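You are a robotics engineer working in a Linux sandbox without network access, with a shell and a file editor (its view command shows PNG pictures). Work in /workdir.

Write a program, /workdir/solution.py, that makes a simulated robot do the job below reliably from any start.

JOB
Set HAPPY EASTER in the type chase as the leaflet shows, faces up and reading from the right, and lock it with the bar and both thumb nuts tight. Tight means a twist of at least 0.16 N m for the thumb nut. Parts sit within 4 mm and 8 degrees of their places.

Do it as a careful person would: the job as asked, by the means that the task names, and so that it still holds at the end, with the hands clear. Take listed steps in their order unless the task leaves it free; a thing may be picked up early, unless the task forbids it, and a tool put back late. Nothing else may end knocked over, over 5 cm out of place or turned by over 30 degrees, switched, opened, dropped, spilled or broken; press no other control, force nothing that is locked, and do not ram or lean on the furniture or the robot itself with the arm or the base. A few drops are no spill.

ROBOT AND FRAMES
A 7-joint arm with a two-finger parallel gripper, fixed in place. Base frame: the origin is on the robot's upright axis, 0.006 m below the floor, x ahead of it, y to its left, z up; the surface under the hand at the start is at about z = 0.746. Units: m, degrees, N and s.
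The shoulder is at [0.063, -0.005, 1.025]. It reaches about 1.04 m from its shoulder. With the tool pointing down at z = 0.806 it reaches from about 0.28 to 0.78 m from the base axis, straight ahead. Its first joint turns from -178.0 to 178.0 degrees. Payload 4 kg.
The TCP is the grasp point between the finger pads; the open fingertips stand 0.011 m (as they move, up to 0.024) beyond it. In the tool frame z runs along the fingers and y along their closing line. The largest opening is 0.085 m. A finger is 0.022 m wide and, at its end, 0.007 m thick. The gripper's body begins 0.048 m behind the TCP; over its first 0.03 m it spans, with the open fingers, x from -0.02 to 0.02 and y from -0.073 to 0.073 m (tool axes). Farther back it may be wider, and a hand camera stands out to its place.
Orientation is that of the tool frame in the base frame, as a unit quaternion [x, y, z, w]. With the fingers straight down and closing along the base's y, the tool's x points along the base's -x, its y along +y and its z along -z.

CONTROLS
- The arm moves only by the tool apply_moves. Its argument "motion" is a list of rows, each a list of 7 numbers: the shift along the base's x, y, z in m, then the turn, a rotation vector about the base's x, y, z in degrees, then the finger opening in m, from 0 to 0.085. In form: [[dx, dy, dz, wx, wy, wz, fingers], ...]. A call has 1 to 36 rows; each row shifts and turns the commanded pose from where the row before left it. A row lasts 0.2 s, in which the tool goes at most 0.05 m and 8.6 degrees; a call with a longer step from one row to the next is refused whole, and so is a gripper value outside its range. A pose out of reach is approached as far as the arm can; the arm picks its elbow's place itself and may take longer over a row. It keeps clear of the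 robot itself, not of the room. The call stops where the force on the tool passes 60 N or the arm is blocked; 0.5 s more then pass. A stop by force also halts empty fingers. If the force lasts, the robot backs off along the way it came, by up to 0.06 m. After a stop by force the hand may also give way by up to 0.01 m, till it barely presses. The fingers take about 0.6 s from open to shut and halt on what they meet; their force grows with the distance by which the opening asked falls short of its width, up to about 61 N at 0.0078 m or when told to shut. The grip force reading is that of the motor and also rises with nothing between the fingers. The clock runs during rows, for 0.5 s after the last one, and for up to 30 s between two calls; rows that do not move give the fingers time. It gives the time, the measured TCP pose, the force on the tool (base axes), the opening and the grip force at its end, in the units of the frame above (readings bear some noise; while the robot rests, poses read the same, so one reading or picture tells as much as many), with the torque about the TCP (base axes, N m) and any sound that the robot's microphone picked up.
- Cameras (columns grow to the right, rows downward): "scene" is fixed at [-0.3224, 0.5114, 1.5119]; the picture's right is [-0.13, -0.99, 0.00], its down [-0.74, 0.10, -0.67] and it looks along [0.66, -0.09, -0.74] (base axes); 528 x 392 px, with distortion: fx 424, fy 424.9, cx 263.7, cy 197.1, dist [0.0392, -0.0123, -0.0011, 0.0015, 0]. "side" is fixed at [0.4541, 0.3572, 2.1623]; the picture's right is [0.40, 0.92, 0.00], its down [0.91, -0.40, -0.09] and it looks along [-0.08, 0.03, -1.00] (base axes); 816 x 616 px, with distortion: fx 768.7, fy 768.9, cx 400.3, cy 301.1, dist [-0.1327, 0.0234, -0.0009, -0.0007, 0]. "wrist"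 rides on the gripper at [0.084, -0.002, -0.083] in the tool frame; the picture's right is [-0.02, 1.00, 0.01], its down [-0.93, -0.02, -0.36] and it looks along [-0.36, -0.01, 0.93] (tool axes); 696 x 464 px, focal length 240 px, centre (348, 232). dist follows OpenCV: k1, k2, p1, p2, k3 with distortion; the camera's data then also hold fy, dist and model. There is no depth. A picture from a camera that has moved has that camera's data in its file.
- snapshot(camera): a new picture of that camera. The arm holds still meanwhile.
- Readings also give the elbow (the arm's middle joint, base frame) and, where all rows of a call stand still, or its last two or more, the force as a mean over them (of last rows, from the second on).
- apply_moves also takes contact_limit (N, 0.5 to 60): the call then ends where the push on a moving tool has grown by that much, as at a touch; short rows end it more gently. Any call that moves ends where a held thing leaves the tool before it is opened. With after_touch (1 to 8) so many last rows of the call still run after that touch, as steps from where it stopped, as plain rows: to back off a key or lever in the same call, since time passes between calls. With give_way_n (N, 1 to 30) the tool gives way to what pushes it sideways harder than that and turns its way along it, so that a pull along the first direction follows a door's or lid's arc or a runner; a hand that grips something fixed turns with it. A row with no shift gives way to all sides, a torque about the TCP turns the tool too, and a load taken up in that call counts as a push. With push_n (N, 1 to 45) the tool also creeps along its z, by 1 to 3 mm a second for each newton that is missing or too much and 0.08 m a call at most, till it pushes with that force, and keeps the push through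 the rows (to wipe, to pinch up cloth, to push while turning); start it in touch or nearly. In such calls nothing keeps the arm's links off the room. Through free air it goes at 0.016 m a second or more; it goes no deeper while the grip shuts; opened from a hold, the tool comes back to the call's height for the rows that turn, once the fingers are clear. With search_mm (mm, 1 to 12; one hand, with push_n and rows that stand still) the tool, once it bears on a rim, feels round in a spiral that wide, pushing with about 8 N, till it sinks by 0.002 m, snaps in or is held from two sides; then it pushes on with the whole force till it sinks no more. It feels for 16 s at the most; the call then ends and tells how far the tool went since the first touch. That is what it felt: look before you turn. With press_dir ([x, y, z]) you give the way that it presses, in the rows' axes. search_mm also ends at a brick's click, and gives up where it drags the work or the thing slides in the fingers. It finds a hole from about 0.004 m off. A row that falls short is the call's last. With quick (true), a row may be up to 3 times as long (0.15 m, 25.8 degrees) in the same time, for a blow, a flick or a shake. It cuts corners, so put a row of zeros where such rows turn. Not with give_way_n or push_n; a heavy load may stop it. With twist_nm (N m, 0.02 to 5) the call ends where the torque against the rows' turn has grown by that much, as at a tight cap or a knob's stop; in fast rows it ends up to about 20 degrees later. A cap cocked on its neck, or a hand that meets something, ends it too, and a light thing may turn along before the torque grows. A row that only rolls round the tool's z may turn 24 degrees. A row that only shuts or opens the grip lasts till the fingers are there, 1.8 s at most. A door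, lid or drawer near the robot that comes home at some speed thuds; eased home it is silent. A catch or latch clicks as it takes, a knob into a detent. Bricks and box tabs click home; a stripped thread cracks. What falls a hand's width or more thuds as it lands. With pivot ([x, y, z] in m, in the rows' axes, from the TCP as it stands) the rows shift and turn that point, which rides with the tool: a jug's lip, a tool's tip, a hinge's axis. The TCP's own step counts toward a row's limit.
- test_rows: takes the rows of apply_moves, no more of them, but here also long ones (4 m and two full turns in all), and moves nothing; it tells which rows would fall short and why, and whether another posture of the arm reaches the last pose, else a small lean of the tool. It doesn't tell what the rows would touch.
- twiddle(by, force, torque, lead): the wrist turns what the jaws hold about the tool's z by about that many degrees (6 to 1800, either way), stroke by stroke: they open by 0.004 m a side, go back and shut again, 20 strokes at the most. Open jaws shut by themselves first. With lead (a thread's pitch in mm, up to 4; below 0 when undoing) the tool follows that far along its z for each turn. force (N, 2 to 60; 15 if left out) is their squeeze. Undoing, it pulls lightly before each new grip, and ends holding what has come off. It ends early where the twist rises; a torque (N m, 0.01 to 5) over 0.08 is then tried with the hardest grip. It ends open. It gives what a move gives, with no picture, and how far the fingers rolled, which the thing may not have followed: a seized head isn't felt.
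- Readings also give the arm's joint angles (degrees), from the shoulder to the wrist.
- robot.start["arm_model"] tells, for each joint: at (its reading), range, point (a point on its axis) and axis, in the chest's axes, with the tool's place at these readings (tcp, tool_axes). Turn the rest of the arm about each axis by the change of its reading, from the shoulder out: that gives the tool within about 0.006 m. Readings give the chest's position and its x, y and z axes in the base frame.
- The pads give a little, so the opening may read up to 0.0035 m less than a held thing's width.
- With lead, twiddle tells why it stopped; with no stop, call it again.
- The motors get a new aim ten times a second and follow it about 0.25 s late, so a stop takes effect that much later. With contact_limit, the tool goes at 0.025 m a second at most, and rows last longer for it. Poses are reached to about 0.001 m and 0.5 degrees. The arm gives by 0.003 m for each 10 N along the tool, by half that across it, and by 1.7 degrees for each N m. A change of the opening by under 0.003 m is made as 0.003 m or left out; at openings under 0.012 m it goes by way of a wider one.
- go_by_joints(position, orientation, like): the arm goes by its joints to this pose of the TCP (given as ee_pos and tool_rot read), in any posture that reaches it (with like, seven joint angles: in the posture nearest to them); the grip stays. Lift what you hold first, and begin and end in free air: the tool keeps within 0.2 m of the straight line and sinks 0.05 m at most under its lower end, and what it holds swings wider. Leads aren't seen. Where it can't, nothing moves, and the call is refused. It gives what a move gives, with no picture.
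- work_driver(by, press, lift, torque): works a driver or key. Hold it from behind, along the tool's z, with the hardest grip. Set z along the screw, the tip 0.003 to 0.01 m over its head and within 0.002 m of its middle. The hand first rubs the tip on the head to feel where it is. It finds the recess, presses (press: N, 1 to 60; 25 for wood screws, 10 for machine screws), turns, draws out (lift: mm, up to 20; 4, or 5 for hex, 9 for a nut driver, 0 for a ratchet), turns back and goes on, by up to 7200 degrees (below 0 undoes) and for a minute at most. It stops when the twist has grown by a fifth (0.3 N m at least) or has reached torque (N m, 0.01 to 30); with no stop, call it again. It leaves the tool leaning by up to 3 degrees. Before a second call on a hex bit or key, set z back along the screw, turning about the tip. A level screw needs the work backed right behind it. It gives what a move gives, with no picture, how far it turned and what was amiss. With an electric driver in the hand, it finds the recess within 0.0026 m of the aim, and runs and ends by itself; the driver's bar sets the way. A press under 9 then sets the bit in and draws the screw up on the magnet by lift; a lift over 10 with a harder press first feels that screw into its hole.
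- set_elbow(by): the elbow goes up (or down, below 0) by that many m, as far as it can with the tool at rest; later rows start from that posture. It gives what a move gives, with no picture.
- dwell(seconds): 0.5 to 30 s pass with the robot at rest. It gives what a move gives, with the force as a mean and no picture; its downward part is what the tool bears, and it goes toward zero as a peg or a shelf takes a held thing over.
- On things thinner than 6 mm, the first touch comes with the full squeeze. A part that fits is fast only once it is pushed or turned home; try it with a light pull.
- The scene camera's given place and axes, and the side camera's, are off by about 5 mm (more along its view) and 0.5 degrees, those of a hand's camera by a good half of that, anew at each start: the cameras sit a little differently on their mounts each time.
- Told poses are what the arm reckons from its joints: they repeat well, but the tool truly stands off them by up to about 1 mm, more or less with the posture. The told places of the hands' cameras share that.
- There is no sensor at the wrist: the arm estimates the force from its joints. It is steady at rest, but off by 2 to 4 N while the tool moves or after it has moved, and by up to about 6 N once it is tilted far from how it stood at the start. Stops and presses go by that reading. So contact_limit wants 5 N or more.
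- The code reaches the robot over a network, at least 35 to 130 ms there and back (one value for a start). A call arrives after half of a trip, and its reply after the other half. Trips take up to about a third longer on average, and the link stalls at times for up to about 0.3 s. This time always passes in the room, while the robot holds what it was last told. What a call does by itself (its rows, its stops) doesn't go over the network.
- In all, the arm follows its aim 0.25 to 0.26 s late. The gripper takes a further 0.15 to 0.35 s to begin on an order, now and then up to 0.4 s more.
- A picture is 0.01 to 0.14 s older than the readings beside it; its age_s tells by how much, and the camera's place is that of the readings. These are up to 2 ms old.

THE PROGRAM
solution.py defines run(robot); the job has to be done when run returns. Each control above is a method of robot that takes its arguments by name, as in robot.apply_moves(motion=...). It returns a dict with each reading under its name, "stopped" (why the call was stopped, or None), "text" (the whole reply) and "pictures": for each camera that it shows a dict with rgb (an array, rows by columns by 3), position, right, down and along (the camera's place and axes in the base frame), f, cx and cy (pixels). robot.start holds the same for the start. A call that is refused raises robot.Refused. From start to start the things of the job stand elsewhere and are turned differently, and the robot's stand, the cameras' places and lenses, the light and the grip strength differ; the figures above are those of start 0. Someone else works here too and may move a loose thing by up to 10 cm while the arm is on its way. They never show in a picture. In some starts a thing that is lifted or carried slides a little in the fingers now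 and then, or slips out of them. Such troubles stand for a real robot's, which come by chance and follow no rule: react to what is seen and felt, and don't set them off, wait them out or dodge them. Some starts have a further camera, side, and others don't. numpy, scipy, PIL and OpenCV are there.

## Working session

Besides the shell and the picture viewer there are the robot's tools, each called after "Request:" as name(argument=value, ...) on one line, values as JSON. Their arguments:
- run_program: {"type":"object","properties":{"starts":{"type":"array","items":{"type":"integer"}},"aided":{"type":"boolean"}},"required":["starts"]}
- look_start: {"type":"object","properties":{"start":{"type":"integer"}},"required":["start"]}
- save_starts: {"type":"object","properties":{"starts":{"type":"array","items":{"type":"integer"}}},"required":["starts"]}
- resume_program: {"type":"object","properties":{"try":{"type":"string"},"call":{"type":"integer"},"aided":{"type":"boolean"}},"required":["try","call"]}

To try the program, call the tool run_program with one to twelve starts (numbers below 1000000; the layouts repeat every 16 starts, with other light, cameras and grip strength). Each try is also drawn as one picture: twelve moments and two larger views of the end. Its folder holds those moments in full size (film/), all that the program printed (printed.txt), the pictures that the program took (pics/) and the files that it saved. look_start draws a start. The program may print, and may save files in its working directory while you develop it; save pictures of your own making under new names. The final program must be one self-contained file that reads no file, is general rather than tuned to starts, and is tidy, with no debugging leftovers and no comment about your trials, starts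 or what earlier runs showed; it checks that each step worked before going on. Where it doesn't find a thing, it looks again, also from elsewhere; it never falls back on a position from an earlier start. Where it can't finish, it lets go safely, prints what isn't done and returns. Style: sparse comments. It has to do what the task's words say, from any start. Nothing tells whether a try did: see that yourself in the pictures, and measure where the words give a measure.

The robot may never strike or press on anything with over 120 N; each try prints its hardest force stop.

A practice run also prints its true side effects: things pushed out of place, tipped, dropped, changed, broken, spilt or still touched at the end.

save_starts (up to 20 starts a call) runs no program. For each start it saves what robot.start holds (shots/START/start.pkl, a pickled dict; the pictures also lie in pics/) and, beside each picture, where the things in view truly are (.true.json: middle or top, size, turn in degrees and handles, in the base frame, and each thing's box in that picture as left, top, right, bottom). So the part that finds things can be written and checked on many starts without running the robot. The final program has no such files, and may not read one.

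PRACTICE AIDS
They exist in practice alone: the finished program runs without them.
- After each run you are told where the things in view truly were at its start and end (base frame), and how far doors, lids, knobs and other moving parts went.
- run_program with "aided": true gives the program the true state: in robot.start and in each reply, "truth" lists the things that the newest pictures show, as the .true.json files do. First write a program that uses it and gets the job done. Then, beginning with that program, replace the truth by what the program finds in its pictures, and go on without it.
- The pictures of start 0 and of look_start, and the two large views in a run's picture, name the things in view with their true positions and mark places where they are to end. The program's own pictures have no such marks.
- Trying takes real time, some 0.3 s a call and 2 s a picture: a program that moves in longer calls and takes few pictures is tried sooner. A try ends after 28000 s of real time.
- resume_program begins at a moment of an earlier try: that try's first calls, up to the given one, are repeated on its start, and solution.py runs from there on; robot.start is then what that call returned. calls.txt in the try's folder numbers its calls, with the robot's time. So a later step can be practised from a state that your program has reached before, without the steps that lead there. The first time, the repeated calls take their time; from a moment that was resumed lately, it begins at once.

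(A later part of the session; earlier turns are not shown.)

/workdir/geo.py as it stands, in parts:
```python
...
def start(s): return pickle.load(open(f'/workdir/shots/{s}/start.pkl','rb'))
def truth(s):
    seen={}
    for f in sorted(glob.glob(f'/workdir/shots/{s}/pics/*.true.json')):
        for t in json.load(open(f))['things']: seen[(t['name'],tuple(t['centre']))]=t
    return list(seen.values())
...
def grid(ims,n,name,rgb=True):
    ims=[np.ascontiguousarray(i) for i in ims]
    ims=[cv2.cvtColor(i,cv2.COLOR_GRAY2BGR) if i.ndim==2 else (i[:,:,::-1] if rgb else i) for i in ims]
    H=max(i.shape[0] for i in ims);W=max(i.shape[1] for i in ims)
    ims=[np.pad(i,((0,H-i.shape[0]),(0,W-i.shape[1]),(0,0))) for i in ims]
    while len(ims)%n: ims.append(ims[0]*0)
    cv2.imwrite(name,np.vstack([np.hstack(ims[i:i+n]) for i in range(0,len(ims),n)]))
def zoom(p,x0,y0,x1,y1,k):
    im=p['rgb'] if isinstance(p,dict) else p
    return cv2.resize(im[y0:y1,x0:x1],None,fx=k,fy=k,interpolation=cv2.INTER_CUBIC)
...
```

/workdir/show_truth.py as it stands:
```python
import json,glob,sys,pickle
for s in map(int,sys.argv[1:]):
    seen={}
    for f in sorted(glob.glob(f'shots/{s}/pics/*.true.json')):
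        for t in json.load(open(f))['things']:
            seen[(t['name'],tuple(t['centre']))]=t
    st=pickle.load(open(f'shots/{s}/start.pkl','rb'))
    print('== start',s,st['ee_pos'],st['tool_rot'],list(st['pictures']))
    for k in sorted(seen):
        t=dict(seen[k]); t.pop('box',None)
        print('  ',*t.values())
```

View /workdir/v/a.png

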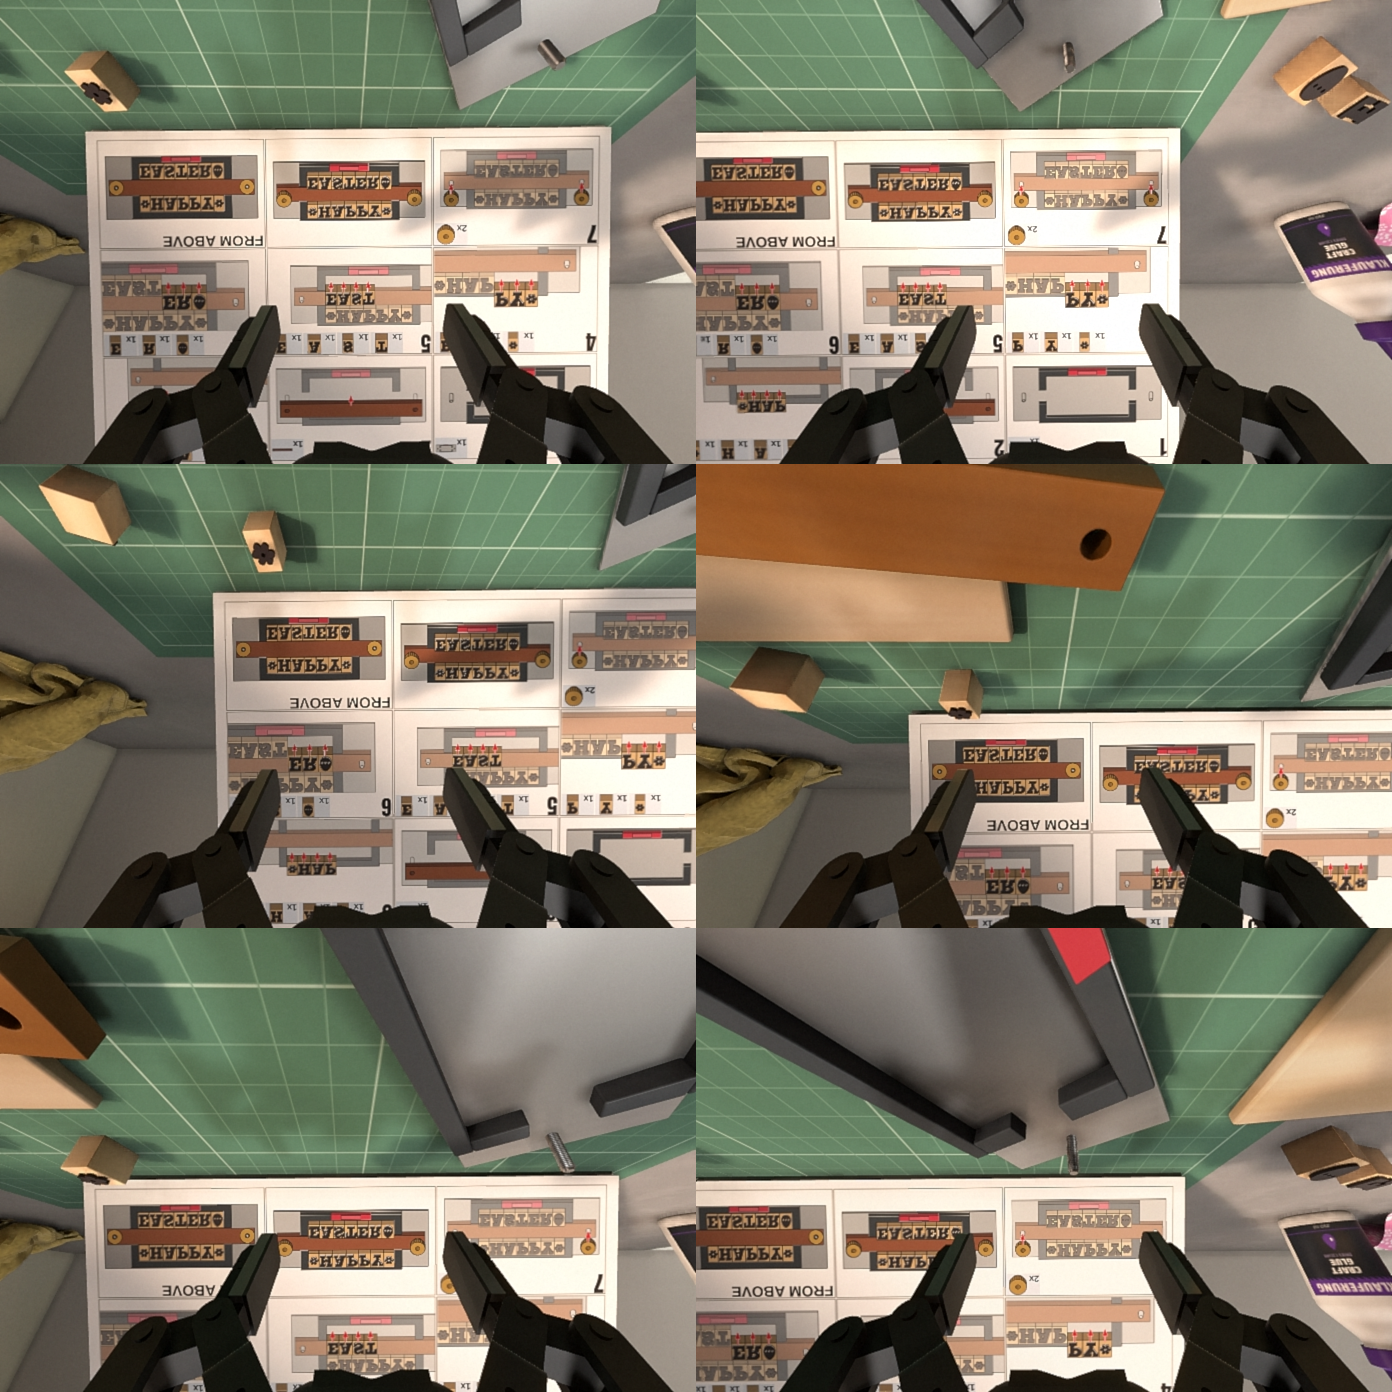

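View /workdir/v/b.png

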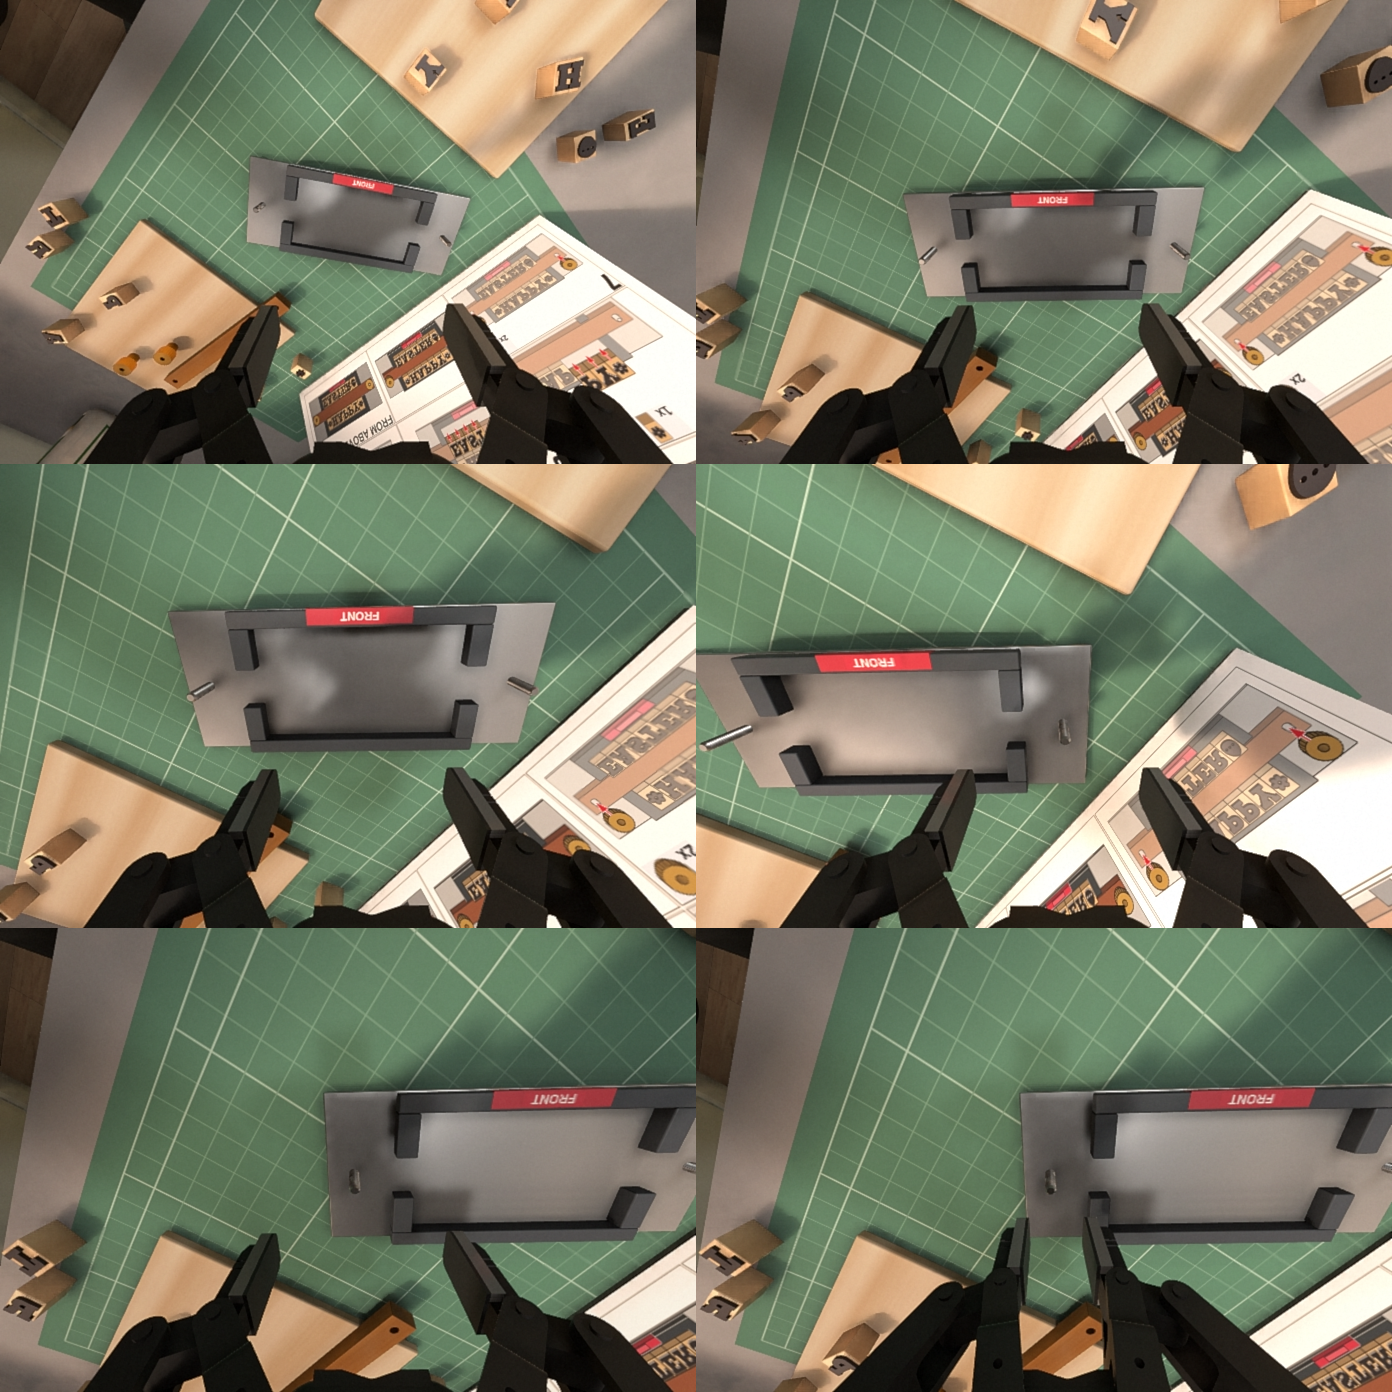

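View /workdir/v/c.png

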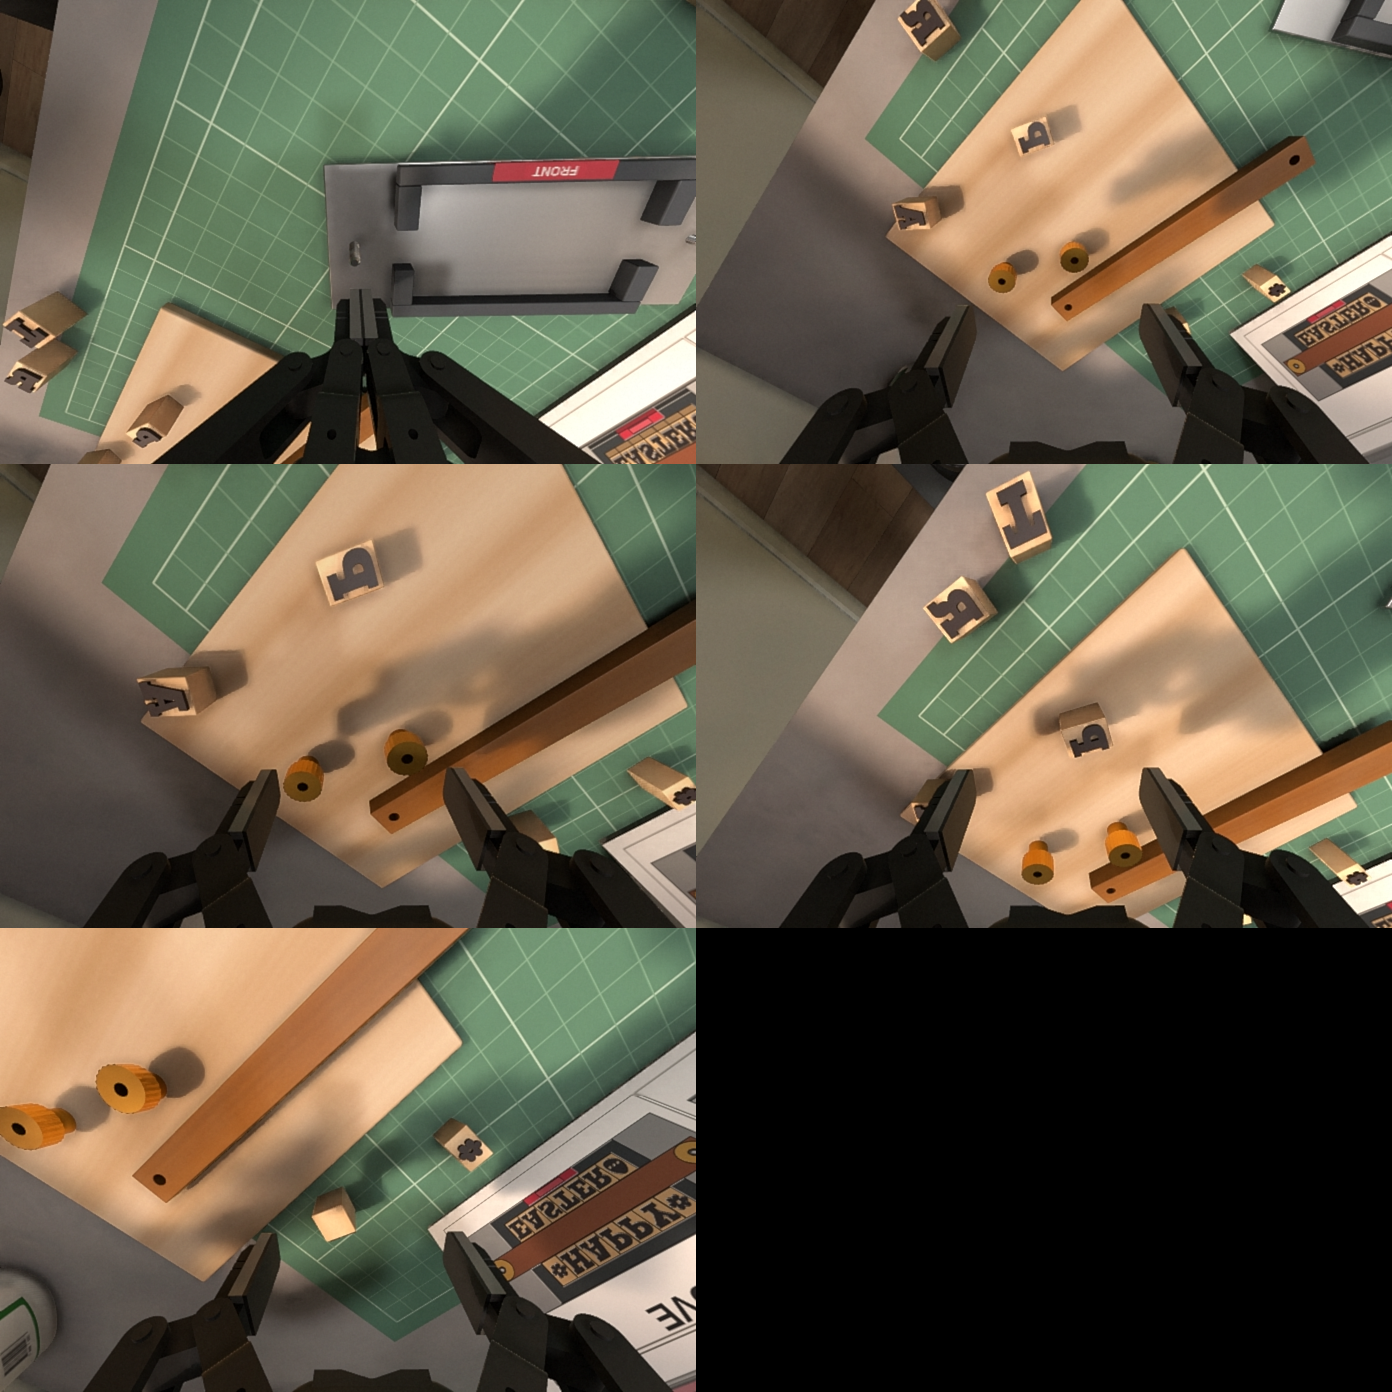

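View /workdir/v/a.png

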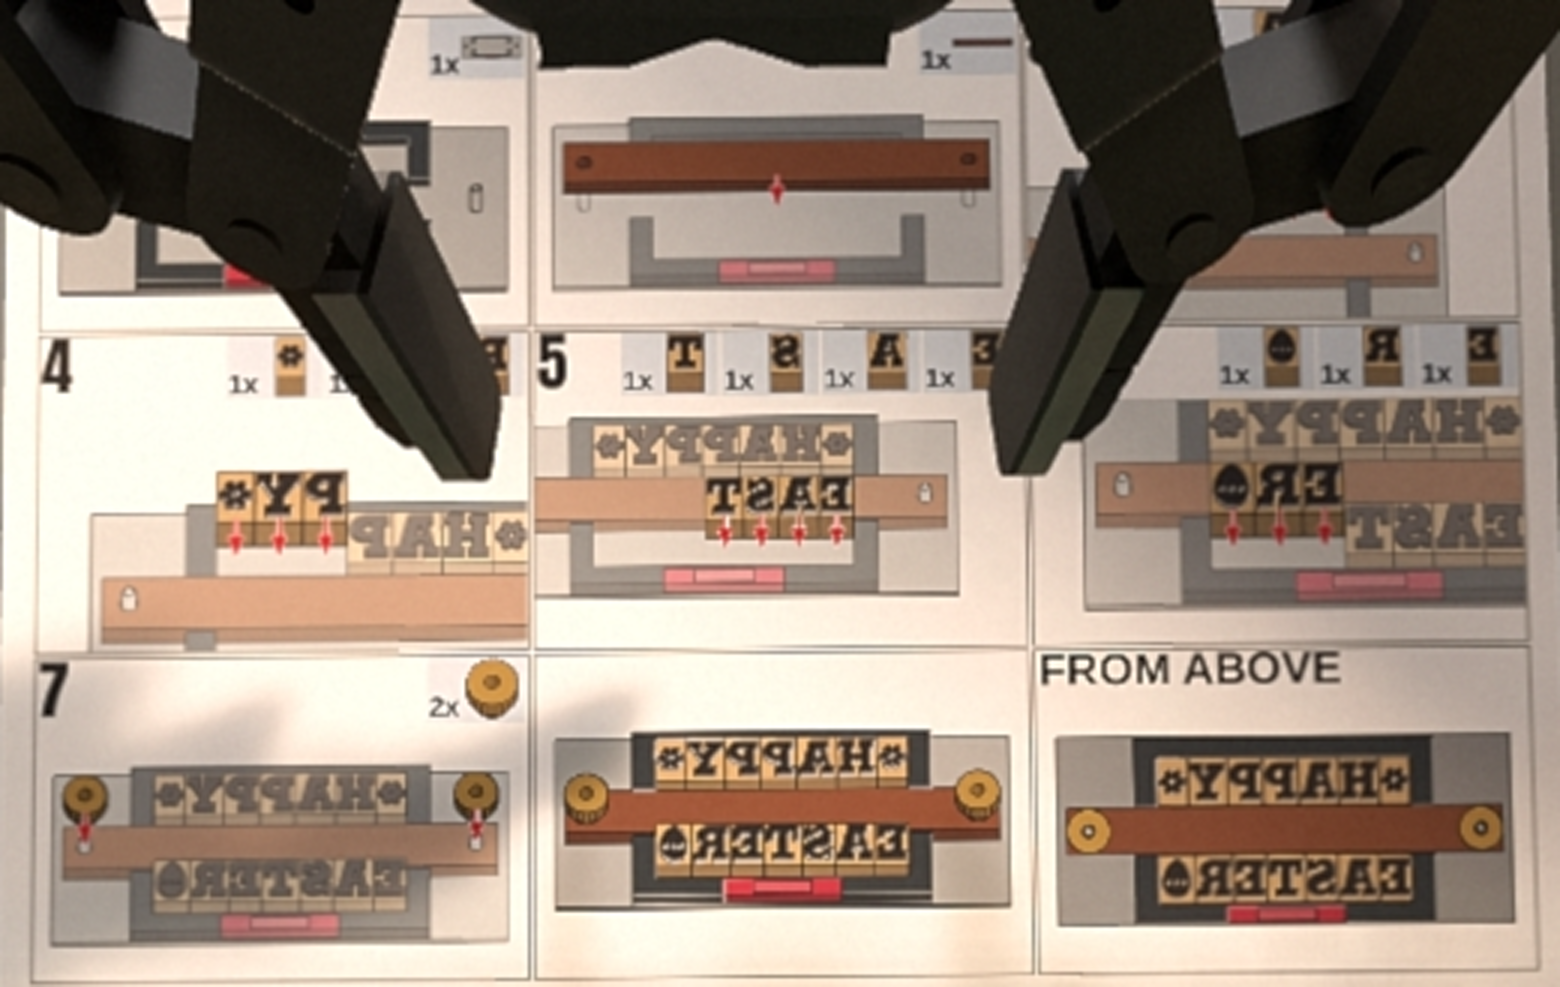

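```bash
cd /workdir; python3 -c "
from geo import *
L=[r['pictures']['wrist'] for r in pickle.load(open('runs/002_start0/log.pkl','rb'))]
a=np.radians(-102);ex=[np.cos(a),np.sin(a),0];ey=[-np.sin(a),np.cos(a),0]
grid([zoom(L[11],310,145,696,325,4),zoom(L[6],150,60,536,260,4), zoom(L[17],0,110,257,290,6)],1,'v/a.png')
"
```

```text
(no output)
```

View /workdir/v/a.png

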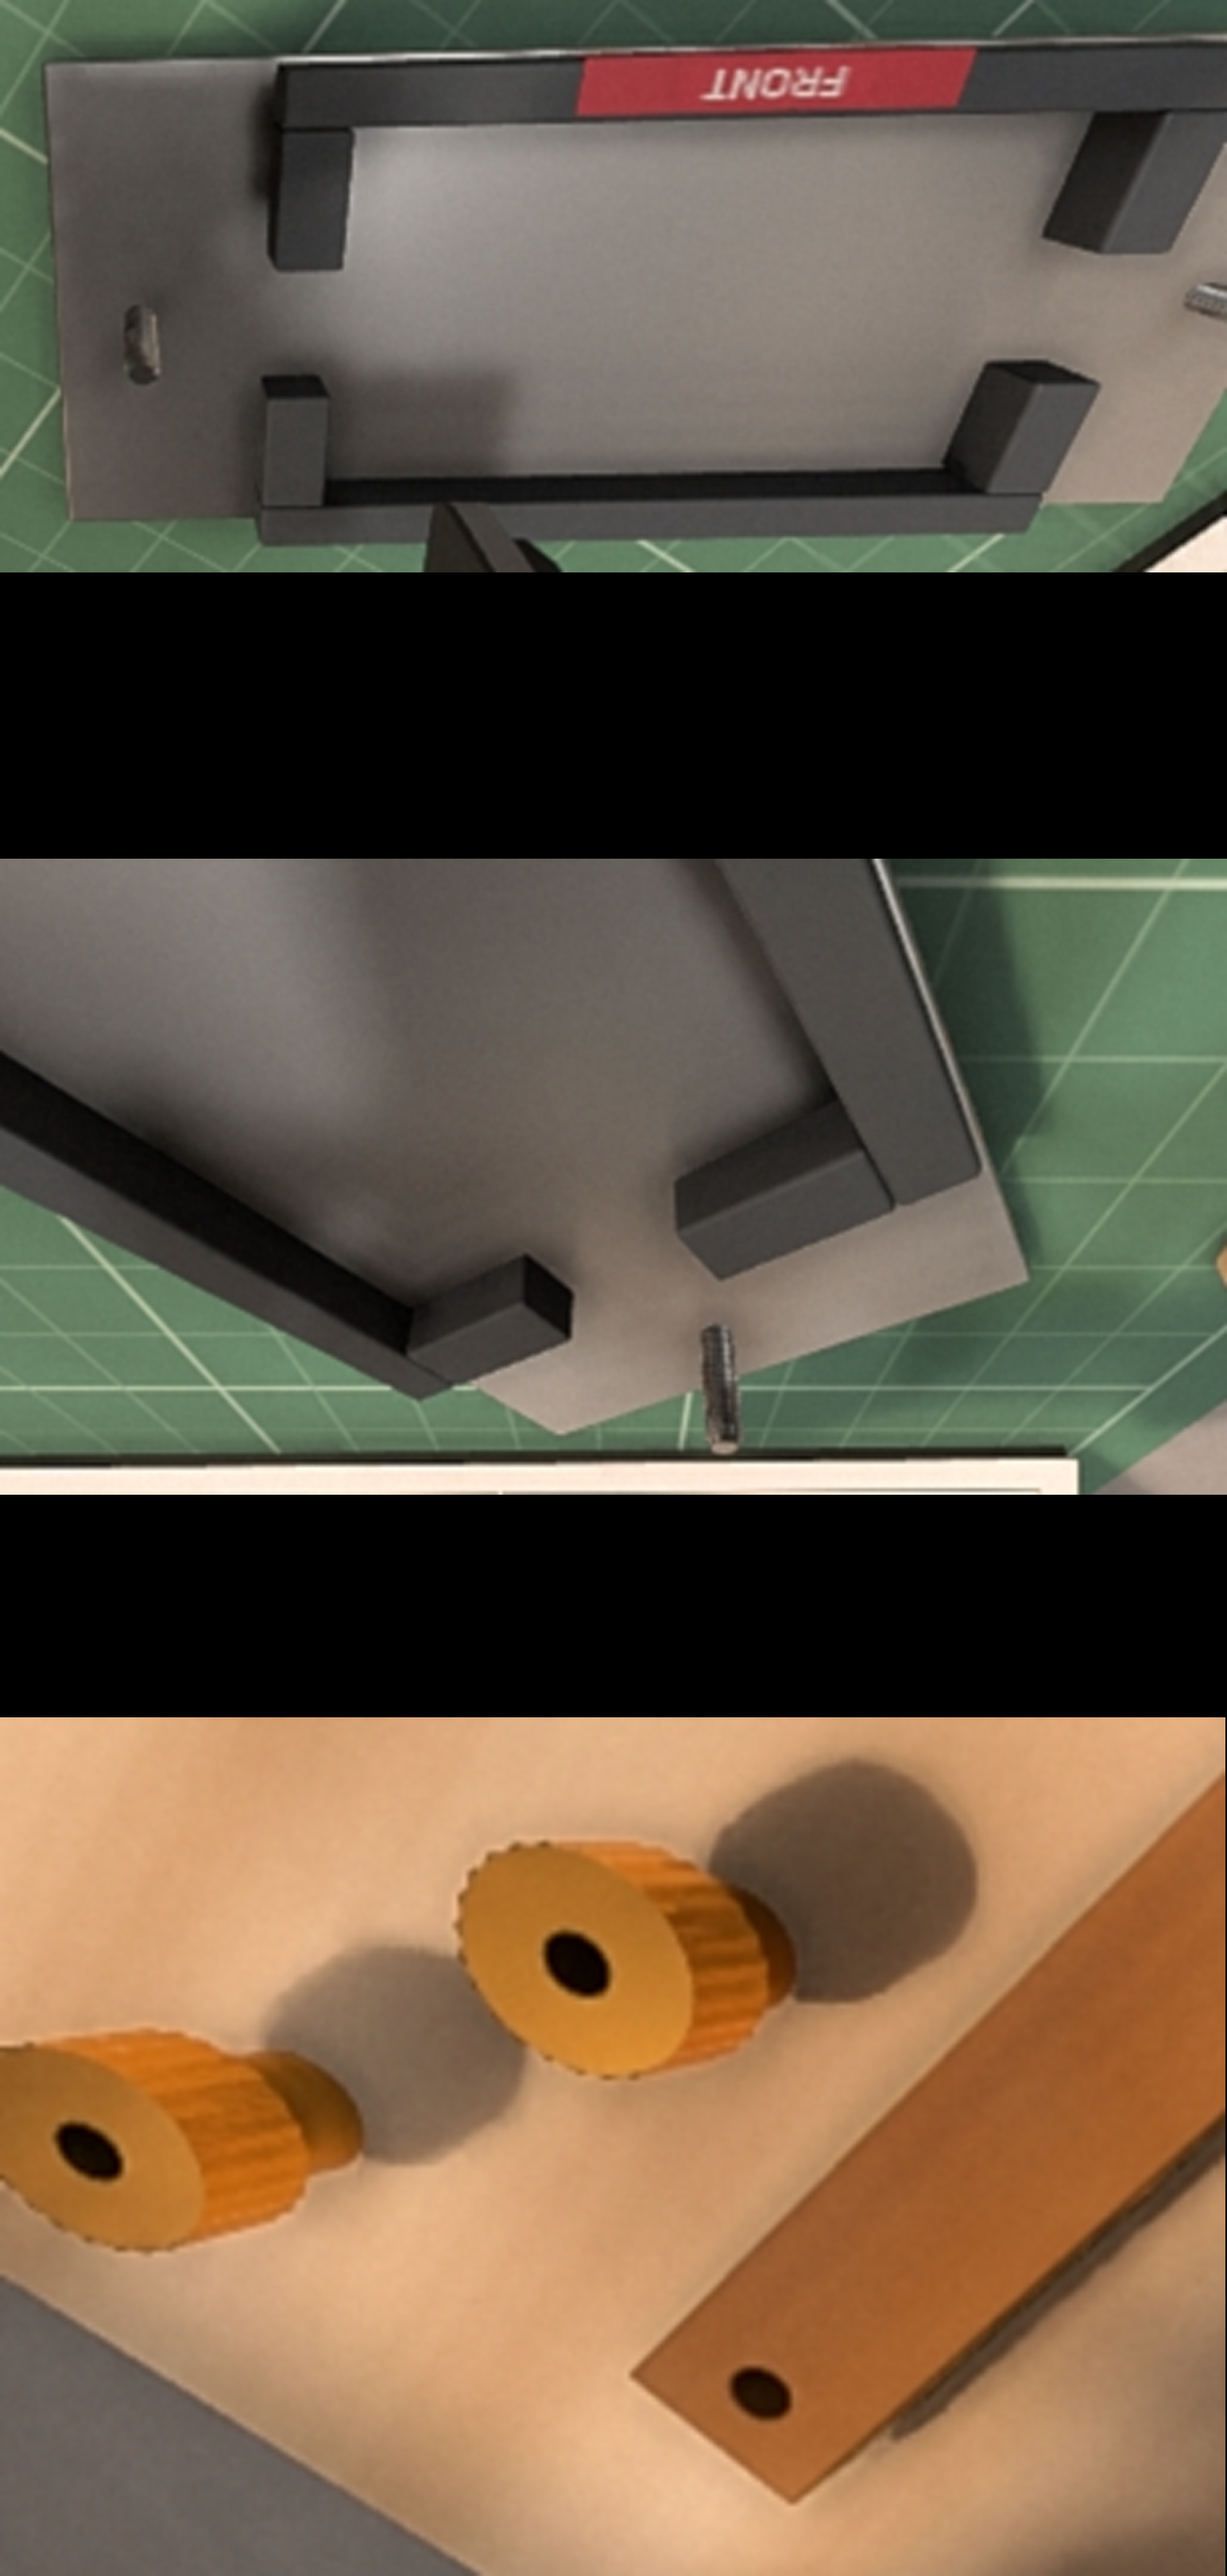

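```bash
cd /workdir; python3 -c "
from geo import *
grid([cv2.resize(start(s)['pictures']['scene']['rgb'],(396,294),interpolation=cv2.INTER_AREA) for s in range(16)],4,'v/a.jpg')
for s in range(16):
    st=start(s);p=st['pictures']['scene'];w=st['pictures']['wrist'];T=truth(s)
    P=np.array([t['centre'] for t in T]);d=P[:,:2]-[0.06,0]
    r=np.hypot(*d.T);az=np.degrees(np.arctan2(d[:,1],d[:,0]))
    print(s,len(T),p['position'],p['rgb'].shape,p['f'],p.get('model'),w['rgb'].shape,w['f'],np.round(w['position']-st['ee_pos'],4),np.round(w['along'],2),'r %.2f %.2f az %.0f %.0f'%(r.min(),r.max(),az.min(),az.max()),st['chest position'])
"
```

```text
0 16 [-0.3224  0.5114  1.5119] (392, 528, 3) 424.0 radial (464, 696, 3) 239.7 [-0.0851 -0.0031  0.0847] [ 0.36 -0.02 -0.93] r 0.40 0.85 az 13 93 [0.0001, 0.0001, 1.0247]
1 16 [-0.3865  0.6515  1.4785] (392, 528, 3) 442.7 radial (464, 696, 3) 235.1 [-0.076  -0.006   0.0824] [ 0.39 -0.02 -0.92] r 0.38 0.74 az 12 97 [0.0, -0.0001, 1.0248]
2 16 [0.2736 0.5917 1.6527] (392, 528, 3) 447.4 radial (464, 696, 3) 269.2 [-0.0802  0.0021  0.0875] [ 0.49 -0.03 -0.87] r 0.29 0.64 az -50 53 [-0.0001, 0.0, 1.0248]
3 16 [-0.3683  0.6642  1.5133] (392, 528, 3) 528.3 radial (464, 696, 3) 243.1 [-0.0786  0.0004  0.0833] [ 0.39  0.06 -0.92] r 0.41 0.74 az 4 97 [-0.0001, 0.0, 1.0248]
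4 16 [ 0.385  -0.4467  1.4409] (392, 528, 3) 448.1 radial (464, 696, 3) 225.3 [-0.0775 -0.0047  0.0815] [ 0.37 -0.02 -0.93] r 0.32 0.74 az -1 87 [-0.0001, 0.0001, 1.0248]
5 16 [-0.0643  0.6403  1.3682] (392, 528, 3) 514.6 radial (464, 696, 3) 258.4 [-0.0862 -0.0005  0.0856] [ 0.47 -0.02 -0.88] r 0.37 0.74 az -30 54 [0.0001, 0.0, 1.0247]
6 16 [-0.4185  0.4173  1.4838] (392, 528, 3) 530.1 radial (464, 696, 3) 242.7 [-0.0852 -0.0061  0.0846] [ 0.38  0.   -0.92] r 0.33 0.72 az 14 96 [-0.0001, 0.0001, 1.0248]
7 16 [0.002  0.5337 1.6326] (392, 528, 3) 413.4 radial (464, 696, 3) 219.1 [-0.0808 -0.007   0.0813] [ 0.4  -0.05 -0.91] r 0.32 0.67 az -28 60 [0.0, 0.0, 1.0248]
8 16 [-0.1019  0.8472  1.6472] (392, 528, 3) 540.7 radial (464, 696, 3) 253.6 [-0.0748 -0.0054  0.0819] [ 0.46  0.02 -0.89] r 0.31 0.64 az -53 58 [0.0001, 0.0002, 1.0246]
9 16 [ 0.4276 -0.2859  1.5233] (392, 528, 3) 424.8 radial (464, 696, 3) 251.0 [-0.0817  0.001   0.0847] [ 0.44  0.03 -0.9 ] r 0.32 0.76 az 16 96 [-0.0, -0.0, 1.0248]
10 16 [0.0764 0.5984 1.5515] (392, 528, 3) 438.0 radial (464, 696, 3) 251.7 [-0.0842 -0.0014  0.0845] [ 0.38  0.05 -0.93] r 0.29 0.66 az -41 50 [-0.0002, 0.0001, 1.0248]
11 16 [0.2053 0.8684 1.4347] (392, 528, 3) 463.8 radial (464, 696, 3) 252.9 [-0.0832  0.0041  0.0858] [ 0.43  0.04 -0.9 ] r 0.30 0.78 az -46 56 [0.0, -0.0001, 1.0249]
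12 16 [ 0.0076 -0.6295  1.5069] (392, 528, 3) 411.2 radial (464, 696, 3) 254.6 [-0.0803 -0.004   0.0836] [ 0.4  -0.   -0.92] r 0.32 0.64 az -62 45 [-0.0, -0.0001, 1.0249]
13 16 [ 0.3887 -0.433   1.5182] (392, 528, 3) 490.5 radial (464, 696, 3) 240.8 [-0.0836 -0.0066  0.086 ] [ 0.49 -0.01 -0.87] r 0.38 0.74 az 1 94 [-0.0, 0.0001, 1.0248]
14 16 [-0.3859  0.749   1.4229] (392, 528, 3) 442.8 radial (464, 696, 3) 268.0 [-0.0826  0.004   0.0859] [ 0.43 -0.03 -0.9 ] r 0.33 0.78 az 15 100 [-0.0001, 0.0001, 1.0245]
15 16 [ 0.4209 -0.4157  1.4821] (392, 528, 3) 467.8 radial (464, 696, 3) 245.6 [-0.0779 -0.004   0.0837] [ 0.44  0.07 -0.9 ] r 0.38 0.68 az 5 95 [0.0001, 0.0001, 1.0247]
```

View /workdir/v/a.jpg

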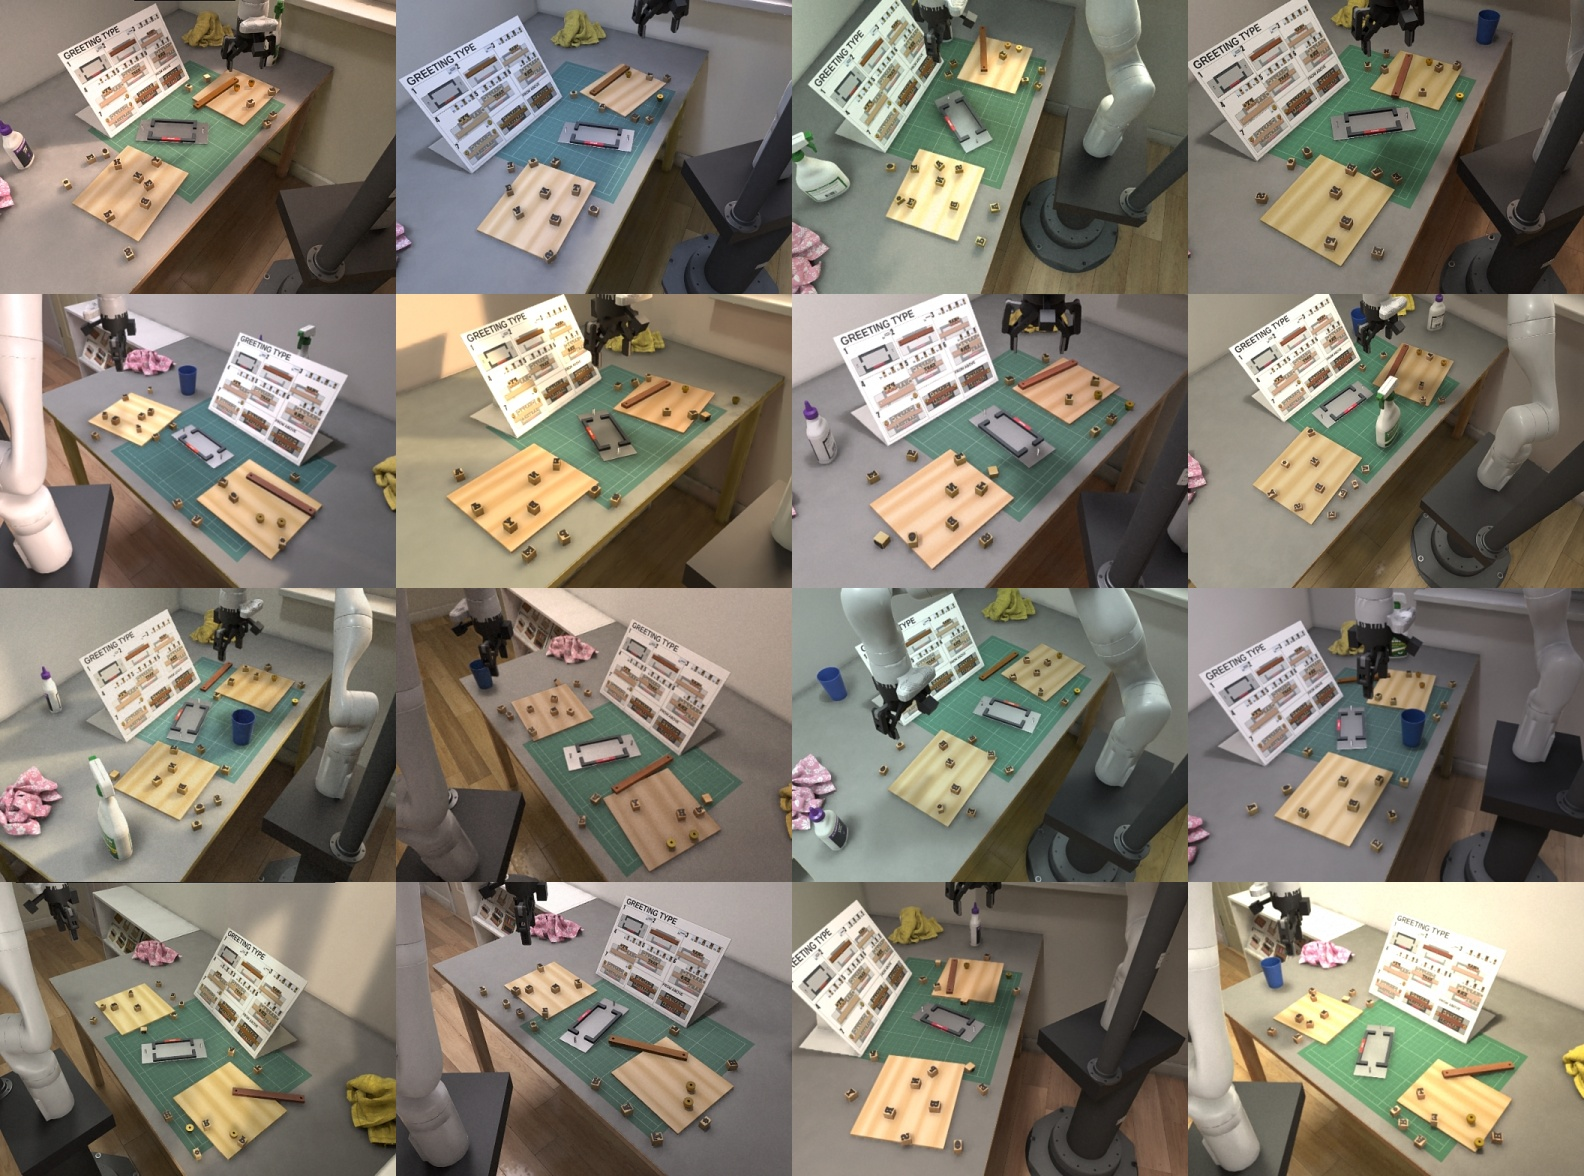

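Request:
save_starts(starts=[16,17,18,19,20,21,22,23,24,25,26,27,28,29,30,31,32,48,1000,999999])

```text
shots/16: start.pkl, pics/000_scene.true.json, pics/000_wrist.true.json, pics/000_side.true.json
shots/17: start.pkl, pics/000_scene.true.json, pics/000_wrist.true.json, pics/000_side.true.json
shots/18: start.pkl, pics/000_scene.true.json, pics/000_wrist.true.json, pics/000_side.true.json
shots/19: start.pkl, pics/000_scene.true.json, pics/000_wrist.true.json, pics/000_side.true.json
shots/20: start.pkl, pics/000_scene.true.json, pics/000_wrist.true.json, pics/000_side.true.json
shots/21: start.pkl, pics/000_scene.true.json, pics/000_wrist.true.json, pics/000_side.true.json
shots/22: start.pkl, pics/000_scene.true.json, pics/000_wrist.true.json, pics/000_side.true.json
shots/23: start.pkl, pics/000_scene.true.json, pics/000_wrist.true.json, pics/000_side.true.json
shots/24: start.pkl, pics/000_scene.true.json, pics/000_wrist.true.json, pics/000_side.true.json
shots/25: start.pkl, pics/000_scene.true.json, pics/000_wrist.true.json, pics/000_side.true.json
shots/26: start.pkl, pics/000_scene.true.json, pics/000_wrist.true.json, pics/000_side.true.json
shots/27: start.pkl, pics/000_scene.true.json, pics/000_wrist.true.json, pics/000_side.true.json
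shots/28: start.pkl, pics/000_scene.true.json, pics/000_wrist.true.json, pics/000_side.true.json
shots/29: start.pkl, pics/000_scene.true.json, pics/000_wrist.true.json, pics/000_side.true.json
shots/30: start.pkl, pics/000_scene.true.json, pics/000_wrist.true.json, pics/000_side.true.json
shots/31: start.pkl, pics/000_scene.true.json, pics/000_wrist.true.json, pics/000_side.true.json
shots/32: start.pkl, pics/000_scene.true.json, pics/000_wrist.true.json, pics/000_side.true.json
shots/48: start.pkl, pics/000_scene.true.json, pics/000_wrist.true.json, pics/000_side.true.json
shots/1000: start.pkl, pics/000_scene.true.json, pics/000_wrist.true.json, pics/000_side.true.json
shots/999999: start.pkl, pics/000_scene.true.json, pics/000_wrist.true.json, pics/000_side.true.json
```

```bash
cd /workdir; python3 show_truth.py 0 16 32 48 5 21 9 25 | grep -E "==|chase| (90|180|[1-9][0-9]*) \[0\.7"; python3 -c "
from geo import *
import collections
D=collections.defaultdict(list)
for s in range(16):
    T=truth(s);c=[t for t in T if 'chase' in t['name']][0];b=[t for t in T if 'bar' in t['name']][0]
    k=(c['size'][0]+b['size'][0])/(0.226+0.216)
    for t in T: D[t['name']].append((np.array(t['size'])*1000,k))
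for n,v in D.items():
    lo=np.max([(a-.5)/k for a,k in v],0);hi=np.min([(a+.5)/k for a,k in v],0)
    print(n,np.round(lo,2),np.round(hi,2))
print([round(k,3) for a,k in D['type chase']])
for s in (0,16,32,48):
    st=start(s);w=st['pictures']['wrist'];print(w['f'],w['position'],w['along'],st['arm_model']['point'],st['arm_model']['range'])
"; df -h . | tail -1
```

```text
== start 0 [0.4378, 0.2776, 0.985] [0.0, 1.0, 0.0, 0.0] ['scene', 'wrist', 'side']
   letter a block [0.7, 0.349, 0.758] [0.021, 0.025, 0.024] -66.0 90 [0.746, 0.771]
   type chase [0.435, 0.503, 0.76] [0.238, 0.099, 0.028] -102.0 0 [0.746, 0.774]
== start 16 [0.3007, 0.3335, 1.0455] [0.0, 1.0, 0.0, 0.0] ['scene', 'wrist', 'side']
   letter a block [0.7, 0.347, 0.758] [0.021, 0.025, 0.024] -66.0 90 [0.746, 0.771]
   type chase [0.435, 0.503, 0.76] [0.238, 0.099, 0.028] -102.0 0 [0.746, 0.774]
== start 32 [0.4947, 0.029, 1.05] [0.0, 1.0, 0.001, 0.001] ['scene', 'wrist', 'side']
   letter a block [0.697, 0.344, 0.758] [0.021, 0.025, 0.024] -66.0 90 [0.746, 0.771]
   type chase [0.435, 0.503, 0.76] [0.238, 0.099, 0.028] -102.0 0 [0.746, 0.774]
== start 48 [0.2993, 0.3468, 1.0306] [-0.001, 1.0, 0.0, 0.0] ['scene', 'wrist', 'side']
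   letter a block [0.692, 0.345, 0.758] [0.021, 0.025, 0.024] -68.0 90 [0.746, 0.771]
   type chase [0.435, 0.503, 0.76] [0.238, 0.099, 0.028] -102.0 0 [0.746, 0.774]
== start 5 [0.5406, 0.0584, 0.9809] [0.002, 1.0, 0.0, 0.0] ['scene', 'wrist', 'side']
   letter h block [0.431, -0.215, 0.745] [0.019, 0.023, 0.022] 158.0 90 [0.735, 0.755]
   letter t block [0.703, -0.204, 0.75] [0.018, 0.023, 0.022] -49.0 24 [0.735, 0.765]
   type chase [0.571, 0.049, 0.748] [0.222, 0.092, 0.026] 159.0 0 [0.735, 0.761]
== start 21 [0.5427, 0.0354, 0.9878] [0.0, 1.0, 0.001, 0.0] ['scene', 'wrist', 'side']
   letter h block [0.438, -0.22, 0.745] [0.019, 0.023, 0.022] 166.0 90 [0.735, 0.755]
   letter t block [0.703, -0.204, 0.75] [0.018, 0.023, 0.022] -49.0 24 [0.735, 0.765]
   type chase [0.571, 0.049, 0.748] [0.222, 0.092, 0.026] 159.0 0 [0.735, 0.761]
== start 9 [0.0973, 0.4413, 1.0334] [0.0, 1.0, 0.0, 0.0] ['scene', 'wrist', 'side']
   letter e block [0.185, 0.729, 0.758] [0.017, 0.025, 0.024] 39.0 40 [0.739, 0.776]
   letter t block [0.696, 0.218, 0.75] [0.02, 0.025, 0.024] -158.0 90 [0.74, 0.76]
   lock bar [0.52, 0.298, 0.751] [0.228, 0.025, 0.012] 39.0 11 [0.74, 0.763]
   type chase [0.386, 0.384, 0.754] [0.239, 0.099, 0.028] 19.0 0 [0.74, 0.768]
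== start 25 [0.5387, 0.0717, 1.0136] [0.001, 1.0, 0.0, 0.0] ['scene', 'wrist', 'side']
   letter e block [0.193, 0.734, 0.756] [0.017, 0.025, 0.024] 38.0 24 [0.74, 0.772]
   letter t block [0.688, 0.223, 0.75] [0.02, 0.025, 0.024] -158.0 90 [0.74, 0.76]
   lock bar [0.52, 0.298, 0.751] [0.228, 0.025, 0.012] 39.0 11 [0.74, 0.763]
   type chase [0.386, 0.384, 0.754] [0.239, 0.099, 0.028] 19.0 0 [0.74, 0.768]
type chase [225.74  93.5   26.15] [226.1   93.4   26.26]
daisy ornament block [15.02 23.29 22.68] [15.08 23.4  22.78]
letter h block [19.61 23.29 22.68] [19.86 23.4  22.78]
letter a block [19.61 23.29 22.68] [19.86 23.4  22.78]
letter p block [17.55 23.29 22.68] [17.55 23.4  22.78]
letter y block [18.9  23.29 22.68] [19.24 23.4  22.78]
letter e block [16.35 23.29 22.68] [16.5  23.4  22.78]
letter s block [16.12 23.29 22.68] [16.27 23.4  22.78]
letter t block [18.5  23.29 22.68] [18.5  23.4  22.78]
letter r block [18.9  23.29 22.68] [19.24 23.4  22.78]
egg ornament block [17.55 23.29 22.68] [17.55 23.4  22.78]
lock bar [215.9   23.29  11.5 ] [216.26  23.4   11.71]
[1.054, 1.009, 1.032, 1.014, 0.952, 0.982, 1.045, 0.98, 1.0, 1.057, 0.948, 0.962, 0.95, 1.054, 0.98, 1.0]
239.7 [0.3527 0.2745 1.0697] [ 0.3629 -0.015  -0.9317] [[0.06, 0.0, -0.1284], [0.0625, -0.0048, 0.0], [0.1452, 0.0316, 0.1901], [0.221, 0.0785, 0.3808], [0.3634, 0.2119, 0.3073], [0.4378, 0.2773, 0.2697], [0.4377, 0.2775, 0.1023]] [[-175.0, 175.0], [-126.0, 126.0], [-175.0, 175.0], [2.0, 145.0], [-175.0, 175.0], [-117.0, 117.0], [-175.0, 175.0]]
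251.8 [0.2182 0.3305 1.1263] [ 0.4603 -0.0156 -0.8877] [[0.06, 0.0, -0.1284], [0.0644, -0.0031, 0.0], [0.1003, 0.0365, 0.2036], [0.1258, 0.0836, 0.4071], [0.2402, 0.2503, 0.3561], [0.3007, 0.3333, 0.3302], [0.3007, 0.3335, 0.1627]] [[-175.0, 175.0], [-126.0, 126.0], [-175.0, 175.0], [2.0, 145.0], [-175.0, 175.0], [-117.0, 117.0], [-175.0, 175.0]]
219.6 [0.4128 0.0232 1.1362] [ 0.4232  0.0099 -0.906 ] [[0.06, 0.0, -0.1284], [0.0569, -0.0044, 0.0], [0.1392, -0.0705, 0.1821], [0.2228, -0.1263, 0.367], [0.4021, -0.022, 0.3465], [0.4944, 0.0286, 0.3346], [0.4945, 0.0289, 0.1671]] [[-175.0, 175.0], [-126.0, 126.0], [-175.0, 175.0], [2.0, 145.0], [-175.0, 175.0], [-117.0, 117.0], [-175.0, 175.0]]
240.2 [0.2232 0.35   1.1143] [ 0.5012 -0.0415 -0.8643] [[0.06, 0.0, -0.1284], [0.0644, -0.003, 0.0], [0.1035, 0.0426, 0.2017], [0.132, 0.0955, 0.4034], [0.2414, 0.2632, 0.3452], [0.2995, 0.3467, 0.3156], [0.2994, 0.3468, 0.1482]] [[-175.0, 175.0], [-126.0, 126.0], [-175.0, 175.0], [2.0, 145.0], [-175.0, 175.0], [-117.0, 117.0], [-175.0, 175.0]]
/dev/vda        252G  1.6G   80G   2% /
```

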